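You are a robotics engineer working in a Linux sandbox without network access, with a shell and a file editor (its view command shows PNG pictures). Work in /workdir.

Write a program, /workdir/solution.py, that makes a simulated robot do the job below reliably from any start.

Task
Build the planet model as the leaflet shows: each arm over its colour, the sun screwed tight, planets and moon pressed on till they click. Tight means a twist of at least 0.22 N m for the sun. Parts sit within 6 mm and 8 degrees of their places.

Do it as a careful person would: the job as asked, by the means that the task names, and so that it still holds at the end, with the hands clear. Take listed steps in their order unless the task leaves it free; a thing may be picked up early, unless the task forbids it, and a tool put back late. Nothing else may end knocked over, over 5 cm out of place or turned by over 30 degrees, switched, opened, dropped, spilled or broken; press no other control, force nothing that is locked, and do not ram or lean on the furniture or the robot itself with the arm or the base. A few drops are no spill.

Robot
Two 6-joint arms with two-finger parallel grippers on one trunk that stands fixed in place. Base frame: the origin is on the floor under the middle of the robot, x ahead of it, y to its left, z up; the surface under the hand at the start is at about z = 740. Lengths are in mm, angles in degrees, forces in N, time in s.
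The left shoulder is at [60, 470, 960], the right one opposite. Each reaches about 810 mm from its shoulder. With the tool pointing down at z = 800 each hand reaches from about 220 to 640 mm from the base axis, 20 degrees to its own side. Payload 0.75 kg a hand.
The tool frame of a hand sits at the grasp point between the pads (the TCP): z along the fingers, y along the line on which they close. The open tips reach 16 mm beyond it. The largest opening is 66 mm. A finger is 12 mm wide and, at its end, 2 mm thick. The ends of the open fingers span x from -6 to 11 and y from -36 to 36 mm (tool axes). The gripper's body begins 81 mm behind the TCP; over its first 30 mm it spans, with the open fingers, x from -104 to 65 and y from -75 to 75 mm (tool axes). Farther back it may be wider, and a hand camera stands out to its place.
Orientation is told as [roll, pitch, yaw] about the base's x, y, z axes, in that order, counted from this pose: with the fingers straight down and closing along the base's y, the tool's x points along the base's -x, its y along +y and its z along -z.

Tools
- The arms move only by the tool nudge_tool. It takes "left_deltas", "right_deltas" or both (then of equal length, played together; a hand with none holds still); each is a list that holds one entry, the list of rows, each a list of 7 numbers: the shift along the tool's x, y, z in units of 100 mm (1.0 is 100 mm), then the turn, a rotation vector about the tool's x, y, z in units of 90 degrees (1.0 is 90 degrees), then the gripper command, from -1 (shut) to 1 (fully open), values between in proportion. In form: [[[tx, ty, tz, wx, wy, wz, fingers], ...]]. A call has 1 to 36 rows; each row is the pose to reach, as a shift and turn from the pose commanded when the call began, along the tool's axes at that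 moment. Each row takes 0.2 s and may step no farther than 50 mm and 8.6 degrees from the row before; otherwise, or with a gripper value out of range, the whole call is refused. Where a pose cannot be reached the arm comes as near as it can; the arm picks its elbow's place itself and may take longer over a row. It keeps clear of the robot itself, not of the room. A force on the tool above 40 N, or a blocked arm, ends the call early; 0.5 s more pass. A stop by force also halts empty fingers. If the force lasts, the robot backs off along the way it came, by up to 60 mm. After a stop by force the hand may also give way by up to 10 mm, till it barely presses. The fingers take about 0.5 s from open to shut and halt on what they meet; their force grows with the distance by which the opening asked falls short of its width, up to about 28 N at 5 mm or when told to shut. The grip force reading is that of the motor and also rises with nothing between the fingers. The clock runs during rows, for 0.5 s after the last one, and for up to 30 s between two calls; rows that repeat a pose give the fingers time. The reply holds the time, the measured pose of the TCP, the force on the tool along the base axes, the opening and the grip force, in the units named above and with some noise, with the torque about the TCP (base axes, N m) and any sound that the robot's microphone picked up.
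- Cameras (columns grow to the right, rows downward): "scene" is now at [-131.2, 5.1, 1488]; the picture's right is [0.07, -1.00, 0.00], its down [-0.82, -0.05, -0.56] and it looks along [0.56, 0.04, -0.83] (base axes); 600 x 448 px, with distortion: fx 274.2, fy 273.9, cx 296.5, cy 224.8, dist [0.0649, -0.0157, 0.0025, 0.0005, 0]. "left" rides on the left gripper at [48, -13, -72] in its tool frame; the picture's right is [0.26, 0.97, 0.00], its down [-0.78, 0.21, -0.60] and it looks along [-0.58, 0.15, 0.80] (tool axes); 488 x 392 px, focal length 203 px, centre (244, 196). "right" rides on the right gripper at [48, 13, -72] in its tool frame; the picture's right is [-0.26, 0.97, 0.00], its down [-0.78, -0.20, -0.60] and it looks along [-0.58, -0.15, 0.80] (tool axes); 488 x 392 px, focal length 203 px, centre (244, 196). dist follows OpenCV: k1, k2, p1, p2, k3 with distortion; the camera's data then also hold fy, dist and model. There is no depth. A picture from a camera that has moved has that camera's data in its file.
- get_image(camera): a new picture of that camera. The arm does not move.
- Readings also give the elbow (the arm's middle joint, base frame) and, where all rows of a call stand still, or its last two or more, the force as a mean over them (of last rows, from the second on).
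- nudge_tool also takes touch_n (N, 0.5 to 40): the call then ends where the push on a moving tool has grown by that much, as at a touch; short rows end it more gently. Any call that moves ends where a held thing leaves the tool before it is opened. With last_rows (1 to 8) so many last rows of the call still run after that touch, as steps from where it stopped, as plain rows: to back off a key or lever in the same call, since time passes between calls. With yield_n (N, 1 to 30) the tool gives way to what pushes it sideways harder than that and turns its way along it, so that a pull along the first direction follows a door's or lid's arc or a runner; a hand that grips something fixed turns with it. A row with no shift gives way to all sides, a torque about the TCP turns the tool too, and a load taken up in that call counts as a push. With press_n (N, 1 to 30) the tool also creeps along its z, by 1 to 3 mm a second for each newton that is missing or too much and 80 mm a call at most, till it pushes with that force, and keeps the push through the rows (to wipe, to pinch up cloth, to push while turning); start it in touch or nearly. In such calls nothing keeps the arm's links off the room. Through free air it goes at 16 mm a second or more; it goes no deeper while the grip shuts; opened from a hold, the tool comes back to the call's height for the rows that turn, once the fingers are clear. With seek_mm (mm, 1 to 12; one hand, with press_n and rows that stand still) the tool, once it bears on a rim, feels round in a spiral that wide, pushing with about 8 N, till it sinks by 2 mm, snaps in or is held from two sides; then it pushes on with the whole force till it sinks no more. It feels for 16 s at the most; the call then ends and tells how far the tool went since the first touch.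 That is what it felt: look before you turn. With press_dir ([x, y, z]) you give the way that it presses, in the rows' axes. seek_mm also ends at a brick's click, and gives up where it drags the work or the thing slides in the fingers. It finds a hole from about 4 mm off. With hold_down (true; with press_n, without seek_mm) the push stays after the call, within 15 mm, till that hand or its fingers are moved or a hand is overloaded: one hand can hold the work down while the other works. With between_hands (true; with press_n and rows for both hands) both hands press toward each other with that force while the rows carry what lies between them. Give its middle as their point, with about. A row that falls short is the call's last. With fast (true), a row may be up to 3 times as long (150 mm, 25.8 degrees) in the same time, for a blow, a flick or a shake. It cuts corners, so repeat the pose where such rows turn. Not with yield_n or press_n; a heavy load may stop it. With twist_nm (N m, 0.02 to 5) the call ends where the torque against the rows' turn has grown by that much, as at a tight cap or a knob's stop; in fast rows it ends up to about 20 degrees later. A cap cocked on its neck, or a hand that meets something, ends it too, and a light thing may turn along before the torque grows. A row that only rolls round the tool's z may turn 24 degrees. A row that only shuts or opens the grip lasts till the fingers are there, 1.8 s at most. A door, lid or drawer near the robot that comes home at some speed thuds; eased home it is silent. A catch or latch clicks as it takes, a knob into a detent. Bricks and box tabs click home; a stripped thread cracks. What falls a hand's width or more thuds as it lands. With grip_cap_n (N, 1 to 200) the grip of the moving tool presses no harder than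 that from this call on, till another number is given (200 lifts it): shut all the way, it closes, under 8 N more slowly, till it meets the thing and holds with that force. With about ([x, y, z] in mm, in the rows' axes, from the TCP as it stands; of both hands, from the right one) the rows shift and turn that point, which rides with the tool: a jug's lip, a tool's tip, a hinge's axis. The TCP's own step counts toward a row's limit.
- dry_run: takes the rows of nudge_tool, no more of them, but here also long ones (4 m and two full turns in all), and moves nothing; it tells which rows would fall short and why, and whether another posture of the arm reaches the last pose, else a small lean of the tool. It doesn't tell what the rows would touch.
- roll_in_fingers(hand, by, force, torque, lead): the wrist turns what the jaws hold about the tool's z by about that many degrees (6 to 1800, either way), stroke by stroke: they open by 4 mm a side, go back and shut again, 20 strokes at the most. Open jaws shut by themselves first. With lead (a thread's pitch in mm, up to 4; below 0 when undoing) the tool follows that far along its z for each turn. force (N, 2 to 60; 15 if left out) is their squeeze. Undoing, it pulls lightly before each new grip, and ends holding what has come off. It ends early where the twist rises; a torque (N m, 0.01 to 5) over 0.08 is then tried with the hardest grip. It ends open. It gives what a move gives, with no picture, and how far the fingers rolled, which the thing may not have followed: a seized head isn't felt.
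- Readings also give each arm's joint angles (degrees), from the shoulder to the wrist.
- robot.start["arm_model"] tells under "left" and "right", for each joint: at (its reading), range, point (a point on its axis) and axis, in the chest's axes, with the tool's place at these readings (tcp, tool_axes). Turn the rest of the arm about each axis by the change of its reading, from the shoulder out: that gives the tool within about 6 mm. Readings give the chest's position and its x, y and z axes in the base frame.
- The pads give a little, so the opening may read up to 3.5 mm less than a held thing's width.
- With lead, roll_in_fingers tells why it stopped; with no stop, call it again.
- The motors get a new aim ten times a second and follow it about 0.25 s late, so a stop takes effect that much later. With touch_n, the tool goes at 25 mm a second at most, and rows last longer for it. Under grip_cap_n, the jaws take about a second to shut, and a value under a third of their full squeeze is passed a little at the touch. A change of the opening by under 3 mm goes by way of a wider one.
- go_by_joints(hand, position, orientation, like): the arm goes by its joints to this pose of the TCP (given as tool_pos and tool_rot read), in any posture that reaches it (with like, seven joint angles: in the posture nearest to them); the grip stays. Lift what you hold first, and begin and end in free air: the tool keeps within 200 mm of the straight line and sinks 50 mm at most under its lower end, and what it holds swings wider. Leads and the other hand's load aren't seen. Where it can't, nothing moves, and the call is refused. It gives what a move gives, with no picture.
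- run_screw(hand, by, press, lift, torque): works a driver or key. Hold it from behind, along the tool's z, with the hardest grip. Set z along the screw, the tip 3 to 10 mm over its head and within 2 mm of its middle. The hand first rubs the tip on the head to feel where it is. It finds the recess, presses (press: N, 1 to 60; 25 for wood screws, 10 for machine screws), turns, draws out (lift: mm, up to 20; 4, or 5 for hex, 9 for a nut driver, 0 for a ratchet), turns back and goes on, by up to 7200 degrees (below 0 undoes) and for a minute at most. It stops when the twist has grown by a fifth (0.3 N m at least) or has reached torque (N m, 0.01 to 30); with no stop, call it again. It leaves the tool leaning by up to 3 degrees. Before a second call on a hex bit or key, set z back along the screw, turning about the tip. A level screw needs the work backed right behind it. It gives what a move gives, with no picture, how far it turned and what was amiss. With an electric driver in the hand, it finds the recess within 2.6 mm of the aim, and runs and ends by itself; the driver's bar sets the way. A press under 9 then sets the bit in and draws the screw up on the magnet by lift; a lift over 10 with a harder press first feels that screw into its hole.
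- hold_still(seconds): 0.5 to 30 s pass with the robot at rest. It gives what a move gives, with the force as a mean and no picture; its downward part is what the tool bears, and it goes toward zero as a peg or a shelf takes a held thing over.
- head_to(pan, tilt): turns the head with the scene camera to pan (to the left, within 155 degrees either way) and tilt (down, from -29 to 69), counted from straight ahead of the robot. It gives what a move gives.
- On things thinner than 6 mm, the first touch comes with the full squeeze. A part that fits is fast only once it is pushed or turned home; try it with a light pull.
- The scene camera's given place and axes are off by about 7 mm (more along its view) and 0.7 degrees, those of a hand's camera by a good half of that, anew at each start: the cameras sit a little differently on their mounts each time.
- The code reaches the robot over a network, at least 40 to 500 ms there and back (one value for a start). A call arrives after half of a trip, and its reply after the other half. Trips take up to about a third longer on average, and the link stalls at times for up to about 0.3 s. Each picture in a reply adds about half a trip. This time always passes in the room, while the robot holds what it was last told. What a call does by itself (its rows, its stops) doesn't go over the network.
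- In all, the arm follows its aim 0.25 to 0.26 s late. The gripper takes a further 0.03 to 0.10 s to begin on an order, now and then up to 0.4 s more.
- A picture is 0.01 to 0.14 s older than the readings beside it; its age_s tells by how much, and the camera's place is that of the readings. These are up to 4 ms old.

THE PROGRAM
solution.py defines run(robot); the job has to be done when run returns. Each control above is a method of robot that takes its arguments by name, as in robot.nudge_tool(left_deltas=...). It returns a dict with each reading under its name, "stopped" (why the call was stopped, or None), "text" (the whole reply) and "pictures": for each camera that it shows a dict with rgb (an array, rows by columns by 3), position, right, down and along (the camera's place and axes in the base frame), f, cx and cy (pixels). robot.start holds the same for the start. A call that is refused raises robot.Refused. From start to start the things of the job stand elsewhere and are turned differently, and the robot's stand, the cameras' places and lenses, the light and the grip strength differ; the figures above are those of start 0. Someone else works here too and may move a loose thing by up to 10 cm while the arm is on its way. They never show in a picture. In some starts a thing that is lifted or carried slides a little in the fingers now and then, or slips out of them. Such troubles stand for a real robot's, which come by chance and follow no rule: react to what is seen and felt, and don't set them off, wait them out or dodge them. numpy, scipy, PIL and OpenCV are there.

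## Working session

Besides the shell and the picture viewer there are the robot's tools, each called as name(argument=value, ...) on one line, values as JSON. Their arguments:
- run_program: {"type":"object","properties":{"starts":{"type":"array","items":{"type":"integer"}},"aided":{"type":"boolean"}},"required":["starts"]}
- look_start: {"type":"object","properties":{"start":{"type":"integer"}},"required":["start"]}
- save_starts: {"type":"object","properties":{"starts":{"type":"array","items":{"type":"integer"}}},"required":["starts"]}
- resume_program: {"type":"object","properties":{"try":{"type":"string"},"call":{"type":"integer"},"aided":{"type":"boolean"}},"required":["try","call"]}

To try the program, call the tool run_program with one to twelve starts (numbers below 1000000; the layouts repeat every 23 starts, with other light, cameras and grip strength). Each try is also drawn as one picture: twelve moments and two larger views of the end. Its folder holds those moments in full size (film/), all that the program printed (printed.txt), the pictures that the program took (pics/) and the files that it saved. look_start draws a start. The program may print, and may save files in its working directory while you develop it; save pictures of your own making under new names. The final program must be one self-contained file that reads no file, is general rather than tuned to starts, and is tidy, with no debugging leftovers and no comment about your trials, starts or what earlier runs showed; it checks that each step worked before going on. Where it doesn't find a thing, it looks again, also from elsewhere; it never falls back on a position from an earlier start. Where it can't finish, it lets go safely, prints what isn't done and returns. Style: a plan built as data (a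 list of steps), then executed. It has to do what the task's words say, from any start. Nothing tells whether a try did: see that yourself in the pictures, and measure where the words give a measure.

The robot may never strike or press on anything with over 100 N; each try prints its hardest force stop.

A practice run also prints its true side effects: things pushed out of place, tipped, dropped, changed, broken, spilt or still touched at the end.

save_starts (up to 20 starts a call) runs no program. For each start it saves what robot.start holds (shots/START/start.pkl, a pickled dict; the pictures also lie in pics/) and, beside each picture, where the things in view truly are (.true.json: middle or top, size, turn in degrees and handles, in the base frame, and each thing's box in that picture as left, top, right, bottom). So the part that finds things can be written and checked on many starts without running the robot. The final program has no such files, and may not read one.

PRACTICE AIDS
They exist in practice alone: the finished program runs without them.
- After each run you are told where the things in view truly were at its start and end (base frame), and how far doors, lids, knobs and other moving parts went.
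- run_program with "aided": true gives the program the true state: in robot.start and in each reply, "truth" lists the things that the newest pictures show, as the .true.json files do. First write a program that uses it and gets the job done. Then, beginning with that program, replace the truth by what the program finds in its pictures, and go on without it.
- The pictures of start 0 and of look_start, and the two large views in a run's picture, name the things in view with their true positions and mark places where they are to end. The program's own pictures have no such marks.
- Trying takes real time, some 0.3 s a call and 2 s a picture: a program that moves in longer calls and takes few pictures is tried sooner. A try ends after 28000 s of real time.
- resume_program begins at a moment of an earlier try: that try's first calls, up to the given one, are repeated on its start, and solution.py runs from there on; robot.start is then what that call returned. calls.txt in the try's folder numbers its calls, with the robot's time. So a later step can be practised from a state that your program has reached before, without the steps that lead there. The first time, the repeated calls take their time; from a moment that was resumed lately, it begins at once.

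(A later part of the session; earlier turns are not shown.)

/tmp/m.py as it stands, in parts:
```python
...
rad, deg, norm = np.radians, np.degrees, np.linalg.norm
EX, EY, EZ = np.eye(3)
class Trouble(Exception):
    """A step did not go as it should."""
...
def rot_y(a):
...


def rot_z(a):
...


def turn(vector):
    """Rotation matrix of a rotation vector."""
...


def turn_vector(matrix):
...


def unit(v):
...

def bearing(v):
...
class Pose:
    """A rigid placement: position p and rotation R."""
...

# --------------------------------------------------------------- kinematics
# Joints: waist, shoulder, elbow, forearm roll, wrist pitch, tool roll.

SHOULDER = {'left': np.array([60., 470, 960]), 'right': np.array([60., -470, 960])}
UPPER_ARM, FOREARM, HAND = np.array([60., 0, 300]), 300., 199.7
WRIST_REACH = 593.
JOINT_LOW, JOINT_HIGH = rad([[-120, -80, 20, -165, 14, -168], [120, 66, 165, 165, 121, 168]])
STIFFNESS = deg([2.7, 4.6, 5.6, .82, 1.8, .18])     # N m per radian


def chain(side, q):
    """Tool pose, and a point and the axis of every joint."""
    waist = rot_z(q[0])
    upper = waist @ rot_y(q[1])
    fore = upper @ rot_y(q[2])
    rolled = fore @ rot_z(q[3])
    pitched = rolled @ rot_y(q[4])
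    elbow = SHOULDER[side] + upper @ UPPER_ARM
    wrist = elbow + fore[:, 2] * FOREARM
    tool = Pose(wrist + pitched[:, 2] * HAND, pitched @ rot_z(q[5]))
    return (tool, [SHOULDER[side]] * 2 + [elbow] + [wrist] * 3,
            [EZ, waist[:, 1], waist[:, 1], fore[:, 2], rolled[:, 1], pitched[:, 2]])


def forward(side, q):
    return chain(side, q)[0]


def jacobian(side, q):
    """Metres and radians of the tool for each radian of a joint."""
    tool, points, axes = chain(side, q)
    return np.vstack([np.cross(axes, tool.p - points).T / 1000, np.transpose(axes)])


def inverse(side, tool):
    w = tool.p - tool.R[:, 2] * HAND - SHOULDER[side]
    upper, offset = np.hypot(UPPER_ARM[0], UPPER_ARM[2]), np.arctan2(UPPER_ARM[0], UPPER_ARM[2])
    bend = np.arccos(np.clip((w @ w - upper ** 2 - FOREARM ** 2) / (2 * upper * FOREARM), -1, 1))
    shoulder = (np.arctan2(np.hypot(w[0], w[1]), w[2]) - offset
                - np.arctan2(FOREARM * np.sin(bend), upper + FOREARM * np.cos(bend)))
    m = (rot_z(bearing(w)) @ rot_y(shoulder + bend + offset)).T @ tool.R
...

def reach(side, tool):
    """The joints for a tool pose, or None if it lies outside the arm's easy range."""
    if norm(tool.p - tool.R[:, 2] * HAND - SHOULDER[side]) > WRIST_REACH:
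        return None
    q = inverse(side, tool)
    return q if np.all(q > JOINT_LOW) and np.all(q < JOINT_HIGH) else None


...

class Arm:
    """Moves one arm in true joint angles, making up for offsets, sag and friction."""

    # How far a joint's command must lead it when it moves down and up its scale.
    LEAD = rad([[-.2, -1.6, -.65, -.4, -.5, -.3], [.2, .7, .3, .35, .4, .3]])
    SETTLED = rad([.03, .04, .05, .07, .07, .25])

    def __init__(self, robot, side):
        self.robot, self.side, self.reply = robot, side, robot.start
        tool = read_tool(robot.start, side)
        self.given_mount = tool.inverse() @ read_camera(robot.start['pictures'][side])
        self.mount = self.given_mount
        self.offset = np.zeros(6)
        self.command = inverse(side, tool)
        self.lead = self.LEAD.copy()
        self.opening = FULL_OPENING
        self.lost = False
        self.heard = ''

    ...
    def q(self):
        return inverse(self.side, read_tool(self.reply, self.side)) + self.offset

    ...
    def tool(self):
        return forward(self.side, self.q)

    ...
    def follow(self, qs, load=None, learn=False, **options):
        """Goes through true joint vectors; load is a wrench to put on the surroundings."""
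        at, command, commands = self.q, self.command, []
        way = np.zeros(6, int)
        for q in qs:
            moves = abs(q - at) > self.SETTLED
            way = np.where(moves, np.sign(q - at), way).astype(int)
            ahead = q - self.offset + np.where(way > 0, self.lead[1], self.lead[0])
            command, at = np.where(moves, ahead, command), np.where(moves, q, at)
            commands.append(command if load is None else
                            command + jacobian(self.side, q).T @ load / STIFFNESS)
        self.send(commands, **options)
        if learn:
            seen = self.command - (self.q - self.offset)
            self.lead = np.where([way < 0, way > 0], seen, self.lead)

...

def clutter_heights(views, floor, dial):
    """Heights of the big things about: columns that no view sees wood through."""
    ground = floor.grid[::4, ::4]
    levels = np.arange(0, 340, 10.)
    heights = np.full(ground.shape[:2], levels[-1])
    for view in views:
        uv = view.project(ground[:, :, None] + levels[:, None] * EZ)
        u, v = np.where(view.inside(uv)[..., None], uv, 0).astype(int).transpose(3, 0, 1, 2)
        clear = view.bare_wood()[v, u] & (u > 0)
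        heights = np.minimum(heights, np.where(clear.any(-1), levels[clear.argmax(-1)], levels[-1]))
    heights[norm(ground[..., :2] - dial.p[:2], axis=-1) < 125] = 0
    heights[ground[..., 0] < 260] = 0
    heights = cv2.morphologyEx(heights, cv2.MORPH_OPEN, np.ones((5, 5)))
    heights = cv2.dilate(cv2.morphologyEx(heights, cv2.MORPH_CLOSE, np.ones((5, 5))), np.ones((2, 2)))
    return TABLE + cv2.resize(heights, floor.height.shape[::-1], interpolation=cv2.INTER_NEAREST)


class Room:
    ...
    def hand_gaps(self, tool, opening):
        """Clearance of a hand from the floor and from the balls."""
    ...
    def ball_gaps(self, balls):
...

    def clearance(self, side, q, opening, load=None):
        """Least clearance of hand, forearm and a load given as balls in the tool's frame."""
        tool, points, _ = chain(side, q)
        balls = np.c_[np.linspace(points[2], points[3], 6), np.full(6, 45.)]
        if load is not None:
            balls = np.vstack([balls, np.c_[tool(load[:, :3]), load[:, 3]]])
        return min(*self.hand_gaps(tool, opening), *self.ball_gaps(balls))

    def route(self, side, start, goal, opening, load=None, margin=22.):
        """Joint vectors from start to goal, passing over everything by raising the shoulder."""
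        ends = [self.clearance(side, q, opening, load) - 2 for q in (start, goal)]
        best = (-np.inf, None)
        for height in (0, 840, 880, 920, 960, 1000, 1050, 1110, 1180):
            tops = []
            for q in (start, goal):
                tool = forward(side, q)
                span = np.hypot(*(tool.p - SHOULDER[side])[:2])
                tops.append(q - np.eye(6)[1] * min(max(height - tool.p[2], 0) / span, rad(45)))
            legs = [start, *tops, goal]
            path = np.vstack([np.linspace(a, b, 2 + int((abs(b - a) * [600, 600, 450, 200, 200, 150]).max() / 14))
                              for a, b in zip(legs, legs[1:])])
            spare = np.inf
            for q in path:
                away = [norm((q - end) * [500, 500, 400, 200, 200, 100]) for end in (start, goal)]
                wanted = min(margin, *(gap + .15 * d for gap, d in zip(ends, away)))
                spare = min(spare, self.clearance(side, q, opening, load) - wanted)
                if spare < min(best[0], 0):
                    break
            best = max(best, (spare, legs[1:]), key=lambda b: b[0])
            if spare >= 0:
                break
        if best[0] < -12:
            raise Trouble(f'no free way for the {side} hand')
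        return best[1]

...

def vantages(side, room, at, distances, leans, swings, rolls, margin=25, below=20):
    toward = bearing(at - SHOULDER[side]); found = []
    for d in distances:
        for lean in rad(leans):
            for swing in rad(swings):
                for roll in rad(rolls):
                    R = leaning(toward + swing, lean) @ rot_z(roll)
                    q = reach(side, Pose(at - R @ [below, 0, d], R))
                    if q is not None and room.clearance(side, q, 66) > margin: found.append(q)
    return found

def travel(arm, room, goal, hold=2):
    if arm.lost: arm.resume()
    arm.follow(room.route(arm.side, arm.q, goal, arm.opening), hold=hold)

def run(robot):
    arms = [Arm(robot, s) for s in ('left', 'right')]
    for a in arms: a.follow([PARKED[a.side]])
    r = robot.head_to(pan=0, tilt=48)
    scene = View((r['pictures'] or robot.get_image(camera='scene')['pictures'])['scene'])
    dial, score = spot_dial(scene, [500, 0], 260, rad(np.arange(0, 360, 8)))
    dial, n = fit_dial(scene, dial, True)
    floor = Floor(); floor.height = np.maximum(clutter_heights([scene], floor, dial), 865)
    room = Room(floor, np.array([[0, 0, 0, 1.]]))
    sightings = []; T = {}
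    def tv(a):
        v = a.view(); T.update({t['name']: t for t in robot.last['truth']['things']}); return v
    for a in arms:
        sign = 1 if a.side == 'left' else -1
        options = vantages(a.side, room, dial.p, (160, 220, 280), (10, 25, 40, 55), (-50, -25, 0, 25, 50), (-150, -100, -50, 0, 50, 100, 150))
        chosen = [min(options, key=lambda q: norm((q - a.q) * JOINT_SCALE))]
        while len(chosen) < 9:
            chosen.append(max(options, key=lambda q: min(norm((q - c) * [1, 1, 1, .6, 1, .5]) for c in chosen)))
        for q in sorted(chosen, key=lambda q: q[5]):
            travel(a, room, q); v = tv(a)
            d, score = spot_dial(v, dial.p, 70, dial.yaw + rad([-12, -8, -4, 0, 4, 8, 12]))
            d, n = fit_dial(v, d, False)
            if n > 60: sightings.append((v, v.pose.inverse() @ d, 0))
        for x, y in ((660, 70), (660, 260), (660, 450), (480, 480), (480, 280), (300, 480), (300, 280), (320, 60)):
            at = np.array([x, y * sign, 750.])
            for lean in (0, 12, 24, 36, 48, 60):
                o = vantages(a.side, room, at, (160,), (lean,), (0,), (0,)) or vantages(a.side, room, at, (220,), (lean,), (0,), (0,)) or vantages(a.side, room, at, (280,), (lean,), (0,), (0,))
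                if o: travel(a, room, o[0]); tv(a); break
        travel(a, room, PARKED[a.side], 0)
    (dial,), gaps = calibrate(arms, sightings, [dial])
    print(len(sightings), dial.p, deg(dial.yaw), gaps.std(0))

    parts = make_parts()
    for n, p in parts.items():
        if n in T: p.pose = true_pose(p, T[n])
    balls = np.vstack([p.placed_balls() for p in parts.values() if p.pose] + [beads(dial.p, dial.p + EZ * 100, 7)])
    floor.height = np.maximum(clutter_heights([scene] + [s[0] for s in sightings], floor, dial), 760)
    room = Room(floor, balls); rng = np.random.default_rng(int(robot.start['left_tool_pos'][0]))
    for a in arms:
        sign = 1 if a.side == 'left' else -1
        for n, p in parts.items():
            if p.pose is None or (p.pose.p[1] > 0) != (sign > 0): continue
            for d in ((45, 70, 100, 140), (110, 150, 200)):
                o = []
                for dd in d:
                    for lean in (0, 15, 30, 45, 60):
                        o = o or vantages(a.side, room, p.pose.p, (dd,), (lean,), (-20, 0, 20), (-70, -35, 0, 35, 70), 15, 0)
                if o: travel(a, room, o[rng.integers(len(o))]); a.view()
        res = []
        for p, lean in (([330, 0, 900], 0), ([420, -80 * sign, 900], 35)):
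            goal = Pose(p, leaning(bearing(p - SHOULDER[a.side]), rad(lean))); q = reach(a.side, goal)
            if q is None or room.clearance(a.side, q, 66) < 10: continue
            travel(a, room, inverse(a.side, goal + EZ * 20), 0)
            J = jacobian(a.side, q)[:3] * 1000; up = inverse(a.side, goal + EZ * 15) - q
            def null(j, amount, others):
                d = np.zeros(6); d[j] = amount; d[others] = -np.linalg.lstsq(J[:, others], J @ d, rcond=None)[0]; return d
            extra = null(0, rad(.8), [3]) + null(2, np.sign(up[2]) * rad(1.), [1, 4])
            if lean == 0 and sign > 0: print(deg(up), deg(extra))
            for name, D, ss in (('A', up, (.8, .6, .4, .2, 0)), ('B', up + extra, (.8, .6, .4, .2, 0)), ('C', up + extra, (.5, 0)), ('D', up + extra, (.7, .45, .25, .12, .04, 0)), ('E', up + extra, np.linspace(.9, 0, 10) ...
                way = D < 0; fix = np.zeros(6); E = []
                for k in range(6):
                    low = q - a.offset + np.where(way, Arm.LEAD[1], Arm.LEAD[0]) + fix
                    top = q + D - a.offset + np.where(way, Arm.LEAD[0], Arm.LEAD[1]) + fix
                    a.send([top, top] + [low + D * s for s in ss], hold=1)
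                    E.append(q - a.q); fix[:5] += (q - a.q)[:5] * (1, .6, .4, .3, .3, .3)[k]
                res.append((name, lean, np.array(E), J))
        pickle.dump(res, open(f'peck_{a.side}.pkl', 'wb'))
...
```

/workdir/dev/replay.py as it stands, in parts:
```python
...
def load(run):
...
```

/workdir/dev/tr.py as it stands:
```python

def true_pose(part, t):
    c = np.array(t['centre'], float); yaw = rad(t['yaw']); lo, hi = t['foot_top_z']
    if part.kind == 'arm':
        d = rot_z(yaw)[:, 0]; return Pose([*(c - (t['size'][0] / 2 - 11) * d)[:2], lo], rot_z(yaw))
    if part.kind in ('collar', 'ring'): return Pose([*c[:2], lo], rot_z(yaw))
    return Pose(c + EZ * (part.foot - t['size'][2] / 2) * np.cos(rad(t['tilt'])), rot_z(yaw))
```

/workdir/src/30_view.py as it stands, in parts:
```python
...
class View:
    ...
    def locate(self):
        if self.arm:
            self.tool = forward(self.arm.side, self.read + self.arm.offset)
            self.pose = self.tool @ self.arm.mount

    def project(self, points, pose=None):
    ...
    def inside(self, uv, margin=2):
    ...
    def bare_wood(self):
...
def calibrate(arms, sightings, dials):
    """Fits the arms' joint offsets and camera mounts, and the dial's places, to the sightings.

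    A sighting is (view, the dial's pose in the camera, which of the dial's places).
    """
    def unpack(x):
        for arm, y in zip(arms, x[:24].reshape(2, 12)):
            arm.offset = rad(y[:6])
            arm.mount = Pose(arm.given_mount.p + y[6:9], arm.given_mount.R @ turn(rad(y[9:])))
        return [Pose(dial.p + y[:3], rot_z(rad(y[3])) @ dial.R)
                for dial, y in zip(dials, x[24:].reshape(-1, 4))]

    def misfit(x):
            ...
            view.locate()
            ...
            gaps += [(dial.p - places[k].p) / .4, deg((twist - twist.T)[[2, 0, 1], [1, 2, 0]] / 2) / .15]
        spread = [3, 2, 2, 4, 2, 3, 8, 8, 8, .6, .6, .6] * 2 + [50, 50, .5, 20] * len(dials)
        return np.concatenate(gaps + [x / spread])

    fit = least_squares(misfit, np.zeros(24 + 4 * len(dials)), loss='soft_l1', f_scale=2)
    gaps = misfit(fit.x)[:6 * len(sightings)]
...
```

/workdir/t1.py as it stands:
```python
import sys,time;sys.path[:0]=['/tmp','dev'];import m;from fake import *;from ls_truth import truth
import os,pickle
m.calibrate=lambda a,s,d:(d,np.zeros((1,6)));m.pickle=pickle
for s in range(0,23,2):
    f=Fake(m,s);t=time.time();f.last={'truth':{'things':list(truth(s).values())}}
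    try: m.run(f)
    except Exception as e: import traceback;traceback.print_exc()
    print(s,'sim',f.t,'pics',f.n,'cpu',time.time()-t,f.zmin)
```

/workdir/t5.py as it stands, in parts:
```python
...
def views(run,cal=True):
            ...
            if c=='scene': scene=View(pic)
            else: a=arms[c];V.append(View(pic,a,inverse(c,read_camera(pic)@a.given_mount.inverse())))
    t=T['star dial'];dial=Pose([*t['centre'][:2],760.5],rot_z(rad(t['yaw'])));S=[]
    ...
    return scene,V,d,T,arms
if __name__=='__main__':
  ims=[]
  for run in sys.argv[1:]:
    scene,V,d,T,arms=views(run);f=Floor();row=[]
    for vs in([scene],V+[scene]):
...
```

```bash
cd /workdir; python - <<'E'
import re
s=open('src/10_geometry.py').read()
a=s.index('# --------------------------------------------------------------- kinematics')
s=s[:a]+'''# --------------------------------------------------------------- kinematics
# Joints: waist, shoulder, elbow, forearm roll, wrist pitch, tool roll.

SHOULDER = {'left': (60, 470, 960), 'right': (60, -470, 960)}
UPPER_ARM, FOREARM, HAND = np.array([60., 0, 300]), 300., 199.7
WRIST_REACH = 593.
JOINT_LOW, JOINT_HIGH = rad([[-120, -80, 20, -165, 14, -168], [120, 66, 165, 165, 121, 168]])
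JOINT_SCALE = np.array([550., 550, 420, 200, 200, 130])      # mm of motion for a radian
STIFFNESS = deg([2.7, 4.6, 5.6, .82, 1.8, .18])              # N m for a radian


class Linkage:
    """The kinematics of an arm whose shoulder has the pose base."""

    def __init__(self, base):
        self.base = base

    def chain(self, q):
        """Tool pose, and a point and the axis of every joint."""
        waist = self.base.R @ rot_z(q[0])
        upper = waist @ rot_y(q[1])
        fore = upper @ rot_y(q[2])
        rolled = fore @ rot_z(q[3])
        pitched = rolled @ rot_y(q[4])
        elbow = self.base.p + upper @ UPPER_ARM
        wrist = elbow + fore[:, 2] * FOREARM
        tool = Pose(wrist + pitched[:, 2] * HAND, pitched @ rot_z(q[5]))
        return (tool, [self.base.p] * 2 + [elbow] + [wrist] * 3,
                [waist[:, 2], waist[:, 1], waist[:, 1], fore[:, 2], rolled[:, 1], pitched[:, 2]])

    def forward(self, q):
        return self.chain(q)[0]

    def jacobian(self, q):
        """Metres and radians of the tool for each radian of a joint."""
        tool, points, axes = self.chain(q)
        return np.vstack([np.cross(axes, tool.p - points).T / 1000, np.transpose(axes)])

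    def inverse(self, tool):
        tool = self.base.inverse() @ tool
        w = tool.p - tool.R[:, 2] * HAND
        upper, offset = norm(UPPER_ARM), np.arctan2(UPPER_ARM[0], UPPER_ARM[2])
        bend = np.arccos(np.clip((w @ w - upper ** 2 - FOREARM ** 2) / (2 * upper * FOREARM), -1, 1))
        shoulder = (np.arctan2(norm(w[:2]), w[2]) - offset
                    - np.arctan2(FOREARM * np.sin(bend), upper + FOREARM * np.cos(bend)))
        m = (rot_z(bearing(w)) @ rot_y(shoulder + bend + offset)).T @ tool.R
        return np.array([bearing(w), shoulder, bend + offset, np.arctan2(m[1, 2], m[0, 2]),
                         np.arccos(np.clip(m[2, 2], -1, 1)), np.arctan2(m[2, 1], -m[2, 0])])

    def reach(self, tool):
        """The joints for a tool pose, or None if it lies outside the arm's easy range."""
        if norm(tool.p - tool.R[:, 2] * HAND - self.base.p) > WRIST_REACH:
            return None
        q = self.inverse(tool)
        return q if np.all(q > JOINT_LOW) and np.all(q < JOINT_HIGH) else None
'''
open('src/10_geometry.py','w').write(s)

s=open('src/20_arm.py').read()
s=s.replace('class Arm:','class Arm(Linkage):').replace("        self.robot, self.side, self.reply = robot, side, robot.start\n","""        super().__init__(Pose(SHOULDER[side]))
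        self.nominal = Linkage(self.base)
        self.robot, self.side, self.reply = robot, side, robot.start
""")
s=s.replace("self.command = inverse(side, tool)","self.command = self.nominal.inverse(tool)")
s=s.replace("inverse(self.side, read_","self.nominal.inverse(read_").replace("forward(self.side, self.q)","self.forward(self.q)").replace("forward(self.side, ","self.nominal.forward(").replace("jacobian(self.side, ","self.jacobian(").replace("inverse(self.side, ","self.inverse(")
open('src/20_arm.py','w').write(s)

s=open('src/30_view.py').read()
s=s.replace("forward(self.arm.side, ","self.arm.forward(")
s=s.replace("x[:24].reshape(2, 12)","x[:34].reshape(2, 17)").replace("turn(rad(y[9:])))\n","turn(rad(y[9:12])))\n            arm.base = Pose(arm.nominal.base.p + y[12:15], turn(rad([*y[15:], 0])))\n").replace("x[24:]","x[34:]").replace("np.zeros(24 + 4","np.zeros(34 + 4")
s=s.replace(".6, .6, .6] * 2",".6, .6, .6, 2, 2, 2, 1, 1] * 2").replace("[50, 50, .5, 20]","[50, 50, .2, 20]")
s=s.replace("joint offsets and camera mounts, and","joint offsets, camera mounts and bases, and")
open('src/30_view.py','w').write(s)

s=open('src/50_world.py').read()
a=s.index('def clutter_heights');b=s.index('    heights[norm(')
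s=s[:a]+'''def clutter_heights(scene, floor, dial):
    """How high the big things about may be: up to where the scene camera sees wood behind them."""
    ground = floor.grid[::4, ::4]
    levels = np.arange(0, 340, 10.)
    uv = scene.project(ground[:, :, None] + levels[:, None] * EZ)
    u, v = np.where(scene.inside(uv)[..., None], uv, 0).astype(int).transpose(3, 0, 1, 2)
    clear = scene.bare_wood()[v, u] & (u > 0)
    heights = np.where(clear.any(-1), levels[clear.argmax(-1)], levels[-1])
'''+s[b:]
a=s.index('    def clearance(')
s=s[:a]+'''    def clearance(self, arm, q, opening, load=None):
        """Least clearance of hand, forearm and a load given as balls in the tool's frame."""
        tool, points, _ = arm.chain(q)
        balls = np.c_[np.linspace(points[2], points[3], 6), np.full(6, 45.)]
        if load is not None:
            balls = np.vstack([balls, np.c_[tool(load[:, :3]), load[:, 3]]])
        return min(*self.hand_gaps(tool, opening), *self.ball_gaps(balls))

    def route(self, arm, start, goal, opening, load=None, margin=22.):
        """Joint vectors from start to goal along the lowest way that passes over everything."""
        ends = [self.clearance(arm, q, opening, load) - 2 for q in (start, goal)]
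        best, best_legs = -15, None
        for height in (0, 820, 860, 900, 940, 980, 1030, 1090):
            for pulls in ((0, 0), (.6, .6), (0, .6), (.6, 0)):
                legs = [start, *raised(arm, start, height, pulls[0]), *raised(arm, goal, height, pulls[1])[::-1], goal]
                spare = np.inf
                for q in np.vstack([np.linspace(a, b, 2 + int(abs((b - a) * JOINT_SCALE).max() / 14))
                                    for a, b in zip(legs, legs[1:])]):
                    wanted = min(margin, *(gap + .12 * norm((q - end) * JOINT_SCALE)
                                           for gap, end in zip(ends, (start, goal))))
                    spare = min(spare, self.clearance(arm, q, opening, load) - wanted)
                    if spare <= best:
                        break
                if spare > best:
                    best, best_legs = spare, legs[1:]
                if best >= 0:
                    return best_legs
        if best_legs is None:
            raise Trouble(f'no free way for the {arm.side} hand')
        return best_legs


def raised(arm, q, height, pull):
    """Joint vectors that lift the tool to a height, drawing it in by pull and as reach demands."""
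    tool, steps = arm.forward(q), []
    inward = unit((arm.base.p - tool.p) * [1, 1, 0])
    rise = max(height - tool.p[2], 0)
    for lift in np.linspace(0, rise, 1 + int(np.ceil(rise / 45)))[1:]:
        goal = tool + lift * (EZ + pull * inward)
        wrist = goal.p - goal.R[:, 2] * HAND - arm.base.p
        excess = norm(wrist[:2]) - np.sqrt(max(WRIST_REACH ** 2 - wrist[2] ** 2, 0))
        q = np.clip(arm.inverse(goal + inward * max(excess, 0)), JOINT_LOW, JOINT_HIGH)
        steps.append(q)
    return steps
'''
open('src/50_world.py','w').write(s)

s=open('dev/t_survey2.py').read()
s=s.replace("def vantages(side,","def vantages(a,").replace("SHOULDER[side]","a.base.p").replace("reach(side, ","a.reach(").replace("clearance(side,","clearance(a,").replace("vantages(a.side","vantages(a").replace("route(arm.side","route(arm")
s=s.replace("SHOULDER[a.side]","a.base.p").replace("reach(a.side, ","a.reach(").replace("clearance(a.side","clearance(a").replace("inverse(a.side, ","a.inverse(").replace("jacobian(a.side, ","a.jacobian(")
s=s.replace("clutter_heights([scene] + [s[0] for s in sightings],","clutter_heights(scene,").replace("clutter_heights([scene],","clutter_heights(scene,").replace("if n > 60","if n > 100").replace("            if lean == 0 and sign > 0: print(deg(up), deg(extra))\n","")
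s=s.replace("def travel(arm, room, goal, hold=2):\n","def travel(arm, room, goal, hold=2):\n    try: _travel(arm, room, goal, hold)\n    except Trouble as e: print(e)\ndef _travel(arm, room, goal, hold=2):\n")
open('dev/t_survey2.py','w').write(s)
s=open('t5.py').read().replace("inverse(c,read_camera","a.nominal.inverse(read_camera");s=s[:s.index("if __name__")]+"if __name__=='__main__':\n  for run in sys.argv[1:]:\n    a=views(run)[-1];print([((x.base.p-x.nominal.base.p).round(1),deg(turn_vector(x.base.R)).round(2)) for x in a.values()])\n"
open('t5.py','w').write(s)
E
cat src/[1-5]*.py dev/tr.py dev/t_survey2.py > /tmp/m.py; cat /tmp/m.py dev/rec.py > solution.py;python t5.py 012_start3 012_start10 012_start18; python t1.py 2>&1 | cut -c1-200 | grep -v "760.5" | tail -30; rm -f peck*.pkl
```

```text
012_start3 21 [-0.03  0.92 -0.  ] -0.0 [0.18 0.17 0.2  0.17 0.12 0.06]
[(array([0. , 2. , 0.3]), array([-0.33,  0.02,  0.  ])), (array([-0. , -2. , -0.2]), array([ 0.09, -0.69,  0.  ]))]
012_start10 22 [-2.97 -3.27 -0.01] -0.56 [0.26 0.28 0.31 0.12 0.18 0.06]
[(array([-0.1,  3. ,  0.9]), array([-0.25, -0.13,  0.  ])), (array([ 0.1, -3. , -0.1]), array([0.52, 0.57, 0.  ]))]
012_start18 24 [ 0.36 -3.52 -0.01] 0.09 [0.27 0.27 0.25 0.09 0.08 0.04]
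[(array([ 0. , -0.3,  1.1]), array([-0.16,  0.  ,  0.  ])), (array([-0. ,  0.3, -0.2]), array([-0.24,  0.2 ,  0.  ]))]
0 sim 542.0999999999892 pics 64 cpu 2.5798184871673584 796.761527521916
2 sim 537.7999999999885 pics 64 cpu 2.533313274383545 790.1311231217849
4 sim 542.3999999999894 pics 64 cpu 2.5635859966278076 785.0118184798612
6 sim 525.0999999999862 pics 63 cpu 2.6298398971557617 792.4595615324474
8 sim 555.9999999999917 pics 64 cpu 3.244058609008789 794.0973349759607
10 sim 532.5999999999875 pics 64 cpu 2.553856134414673 794.2463531843449
12 sim 532.4999999999875 pics 64 cpu 2.535630702972412 787.6519485831905
14 sim 539.3999999999887 pics 64 cpu 2.637561798095703 788.5130078889983
16 sim 533.3999999999877 pics 62 cpu 2.61102032661438 792.0032799155006
18 sim 543.4999999999895 pics 64 cpu 2.653909683227539 788.0993384680972
20 sim 531.5999999999873 pics 64 cpu 2.5968010425567627 792.5138727603005
22 sim 538.1999999999884 pics 64 cpu 2.447768449783325 794.1692494594711
```

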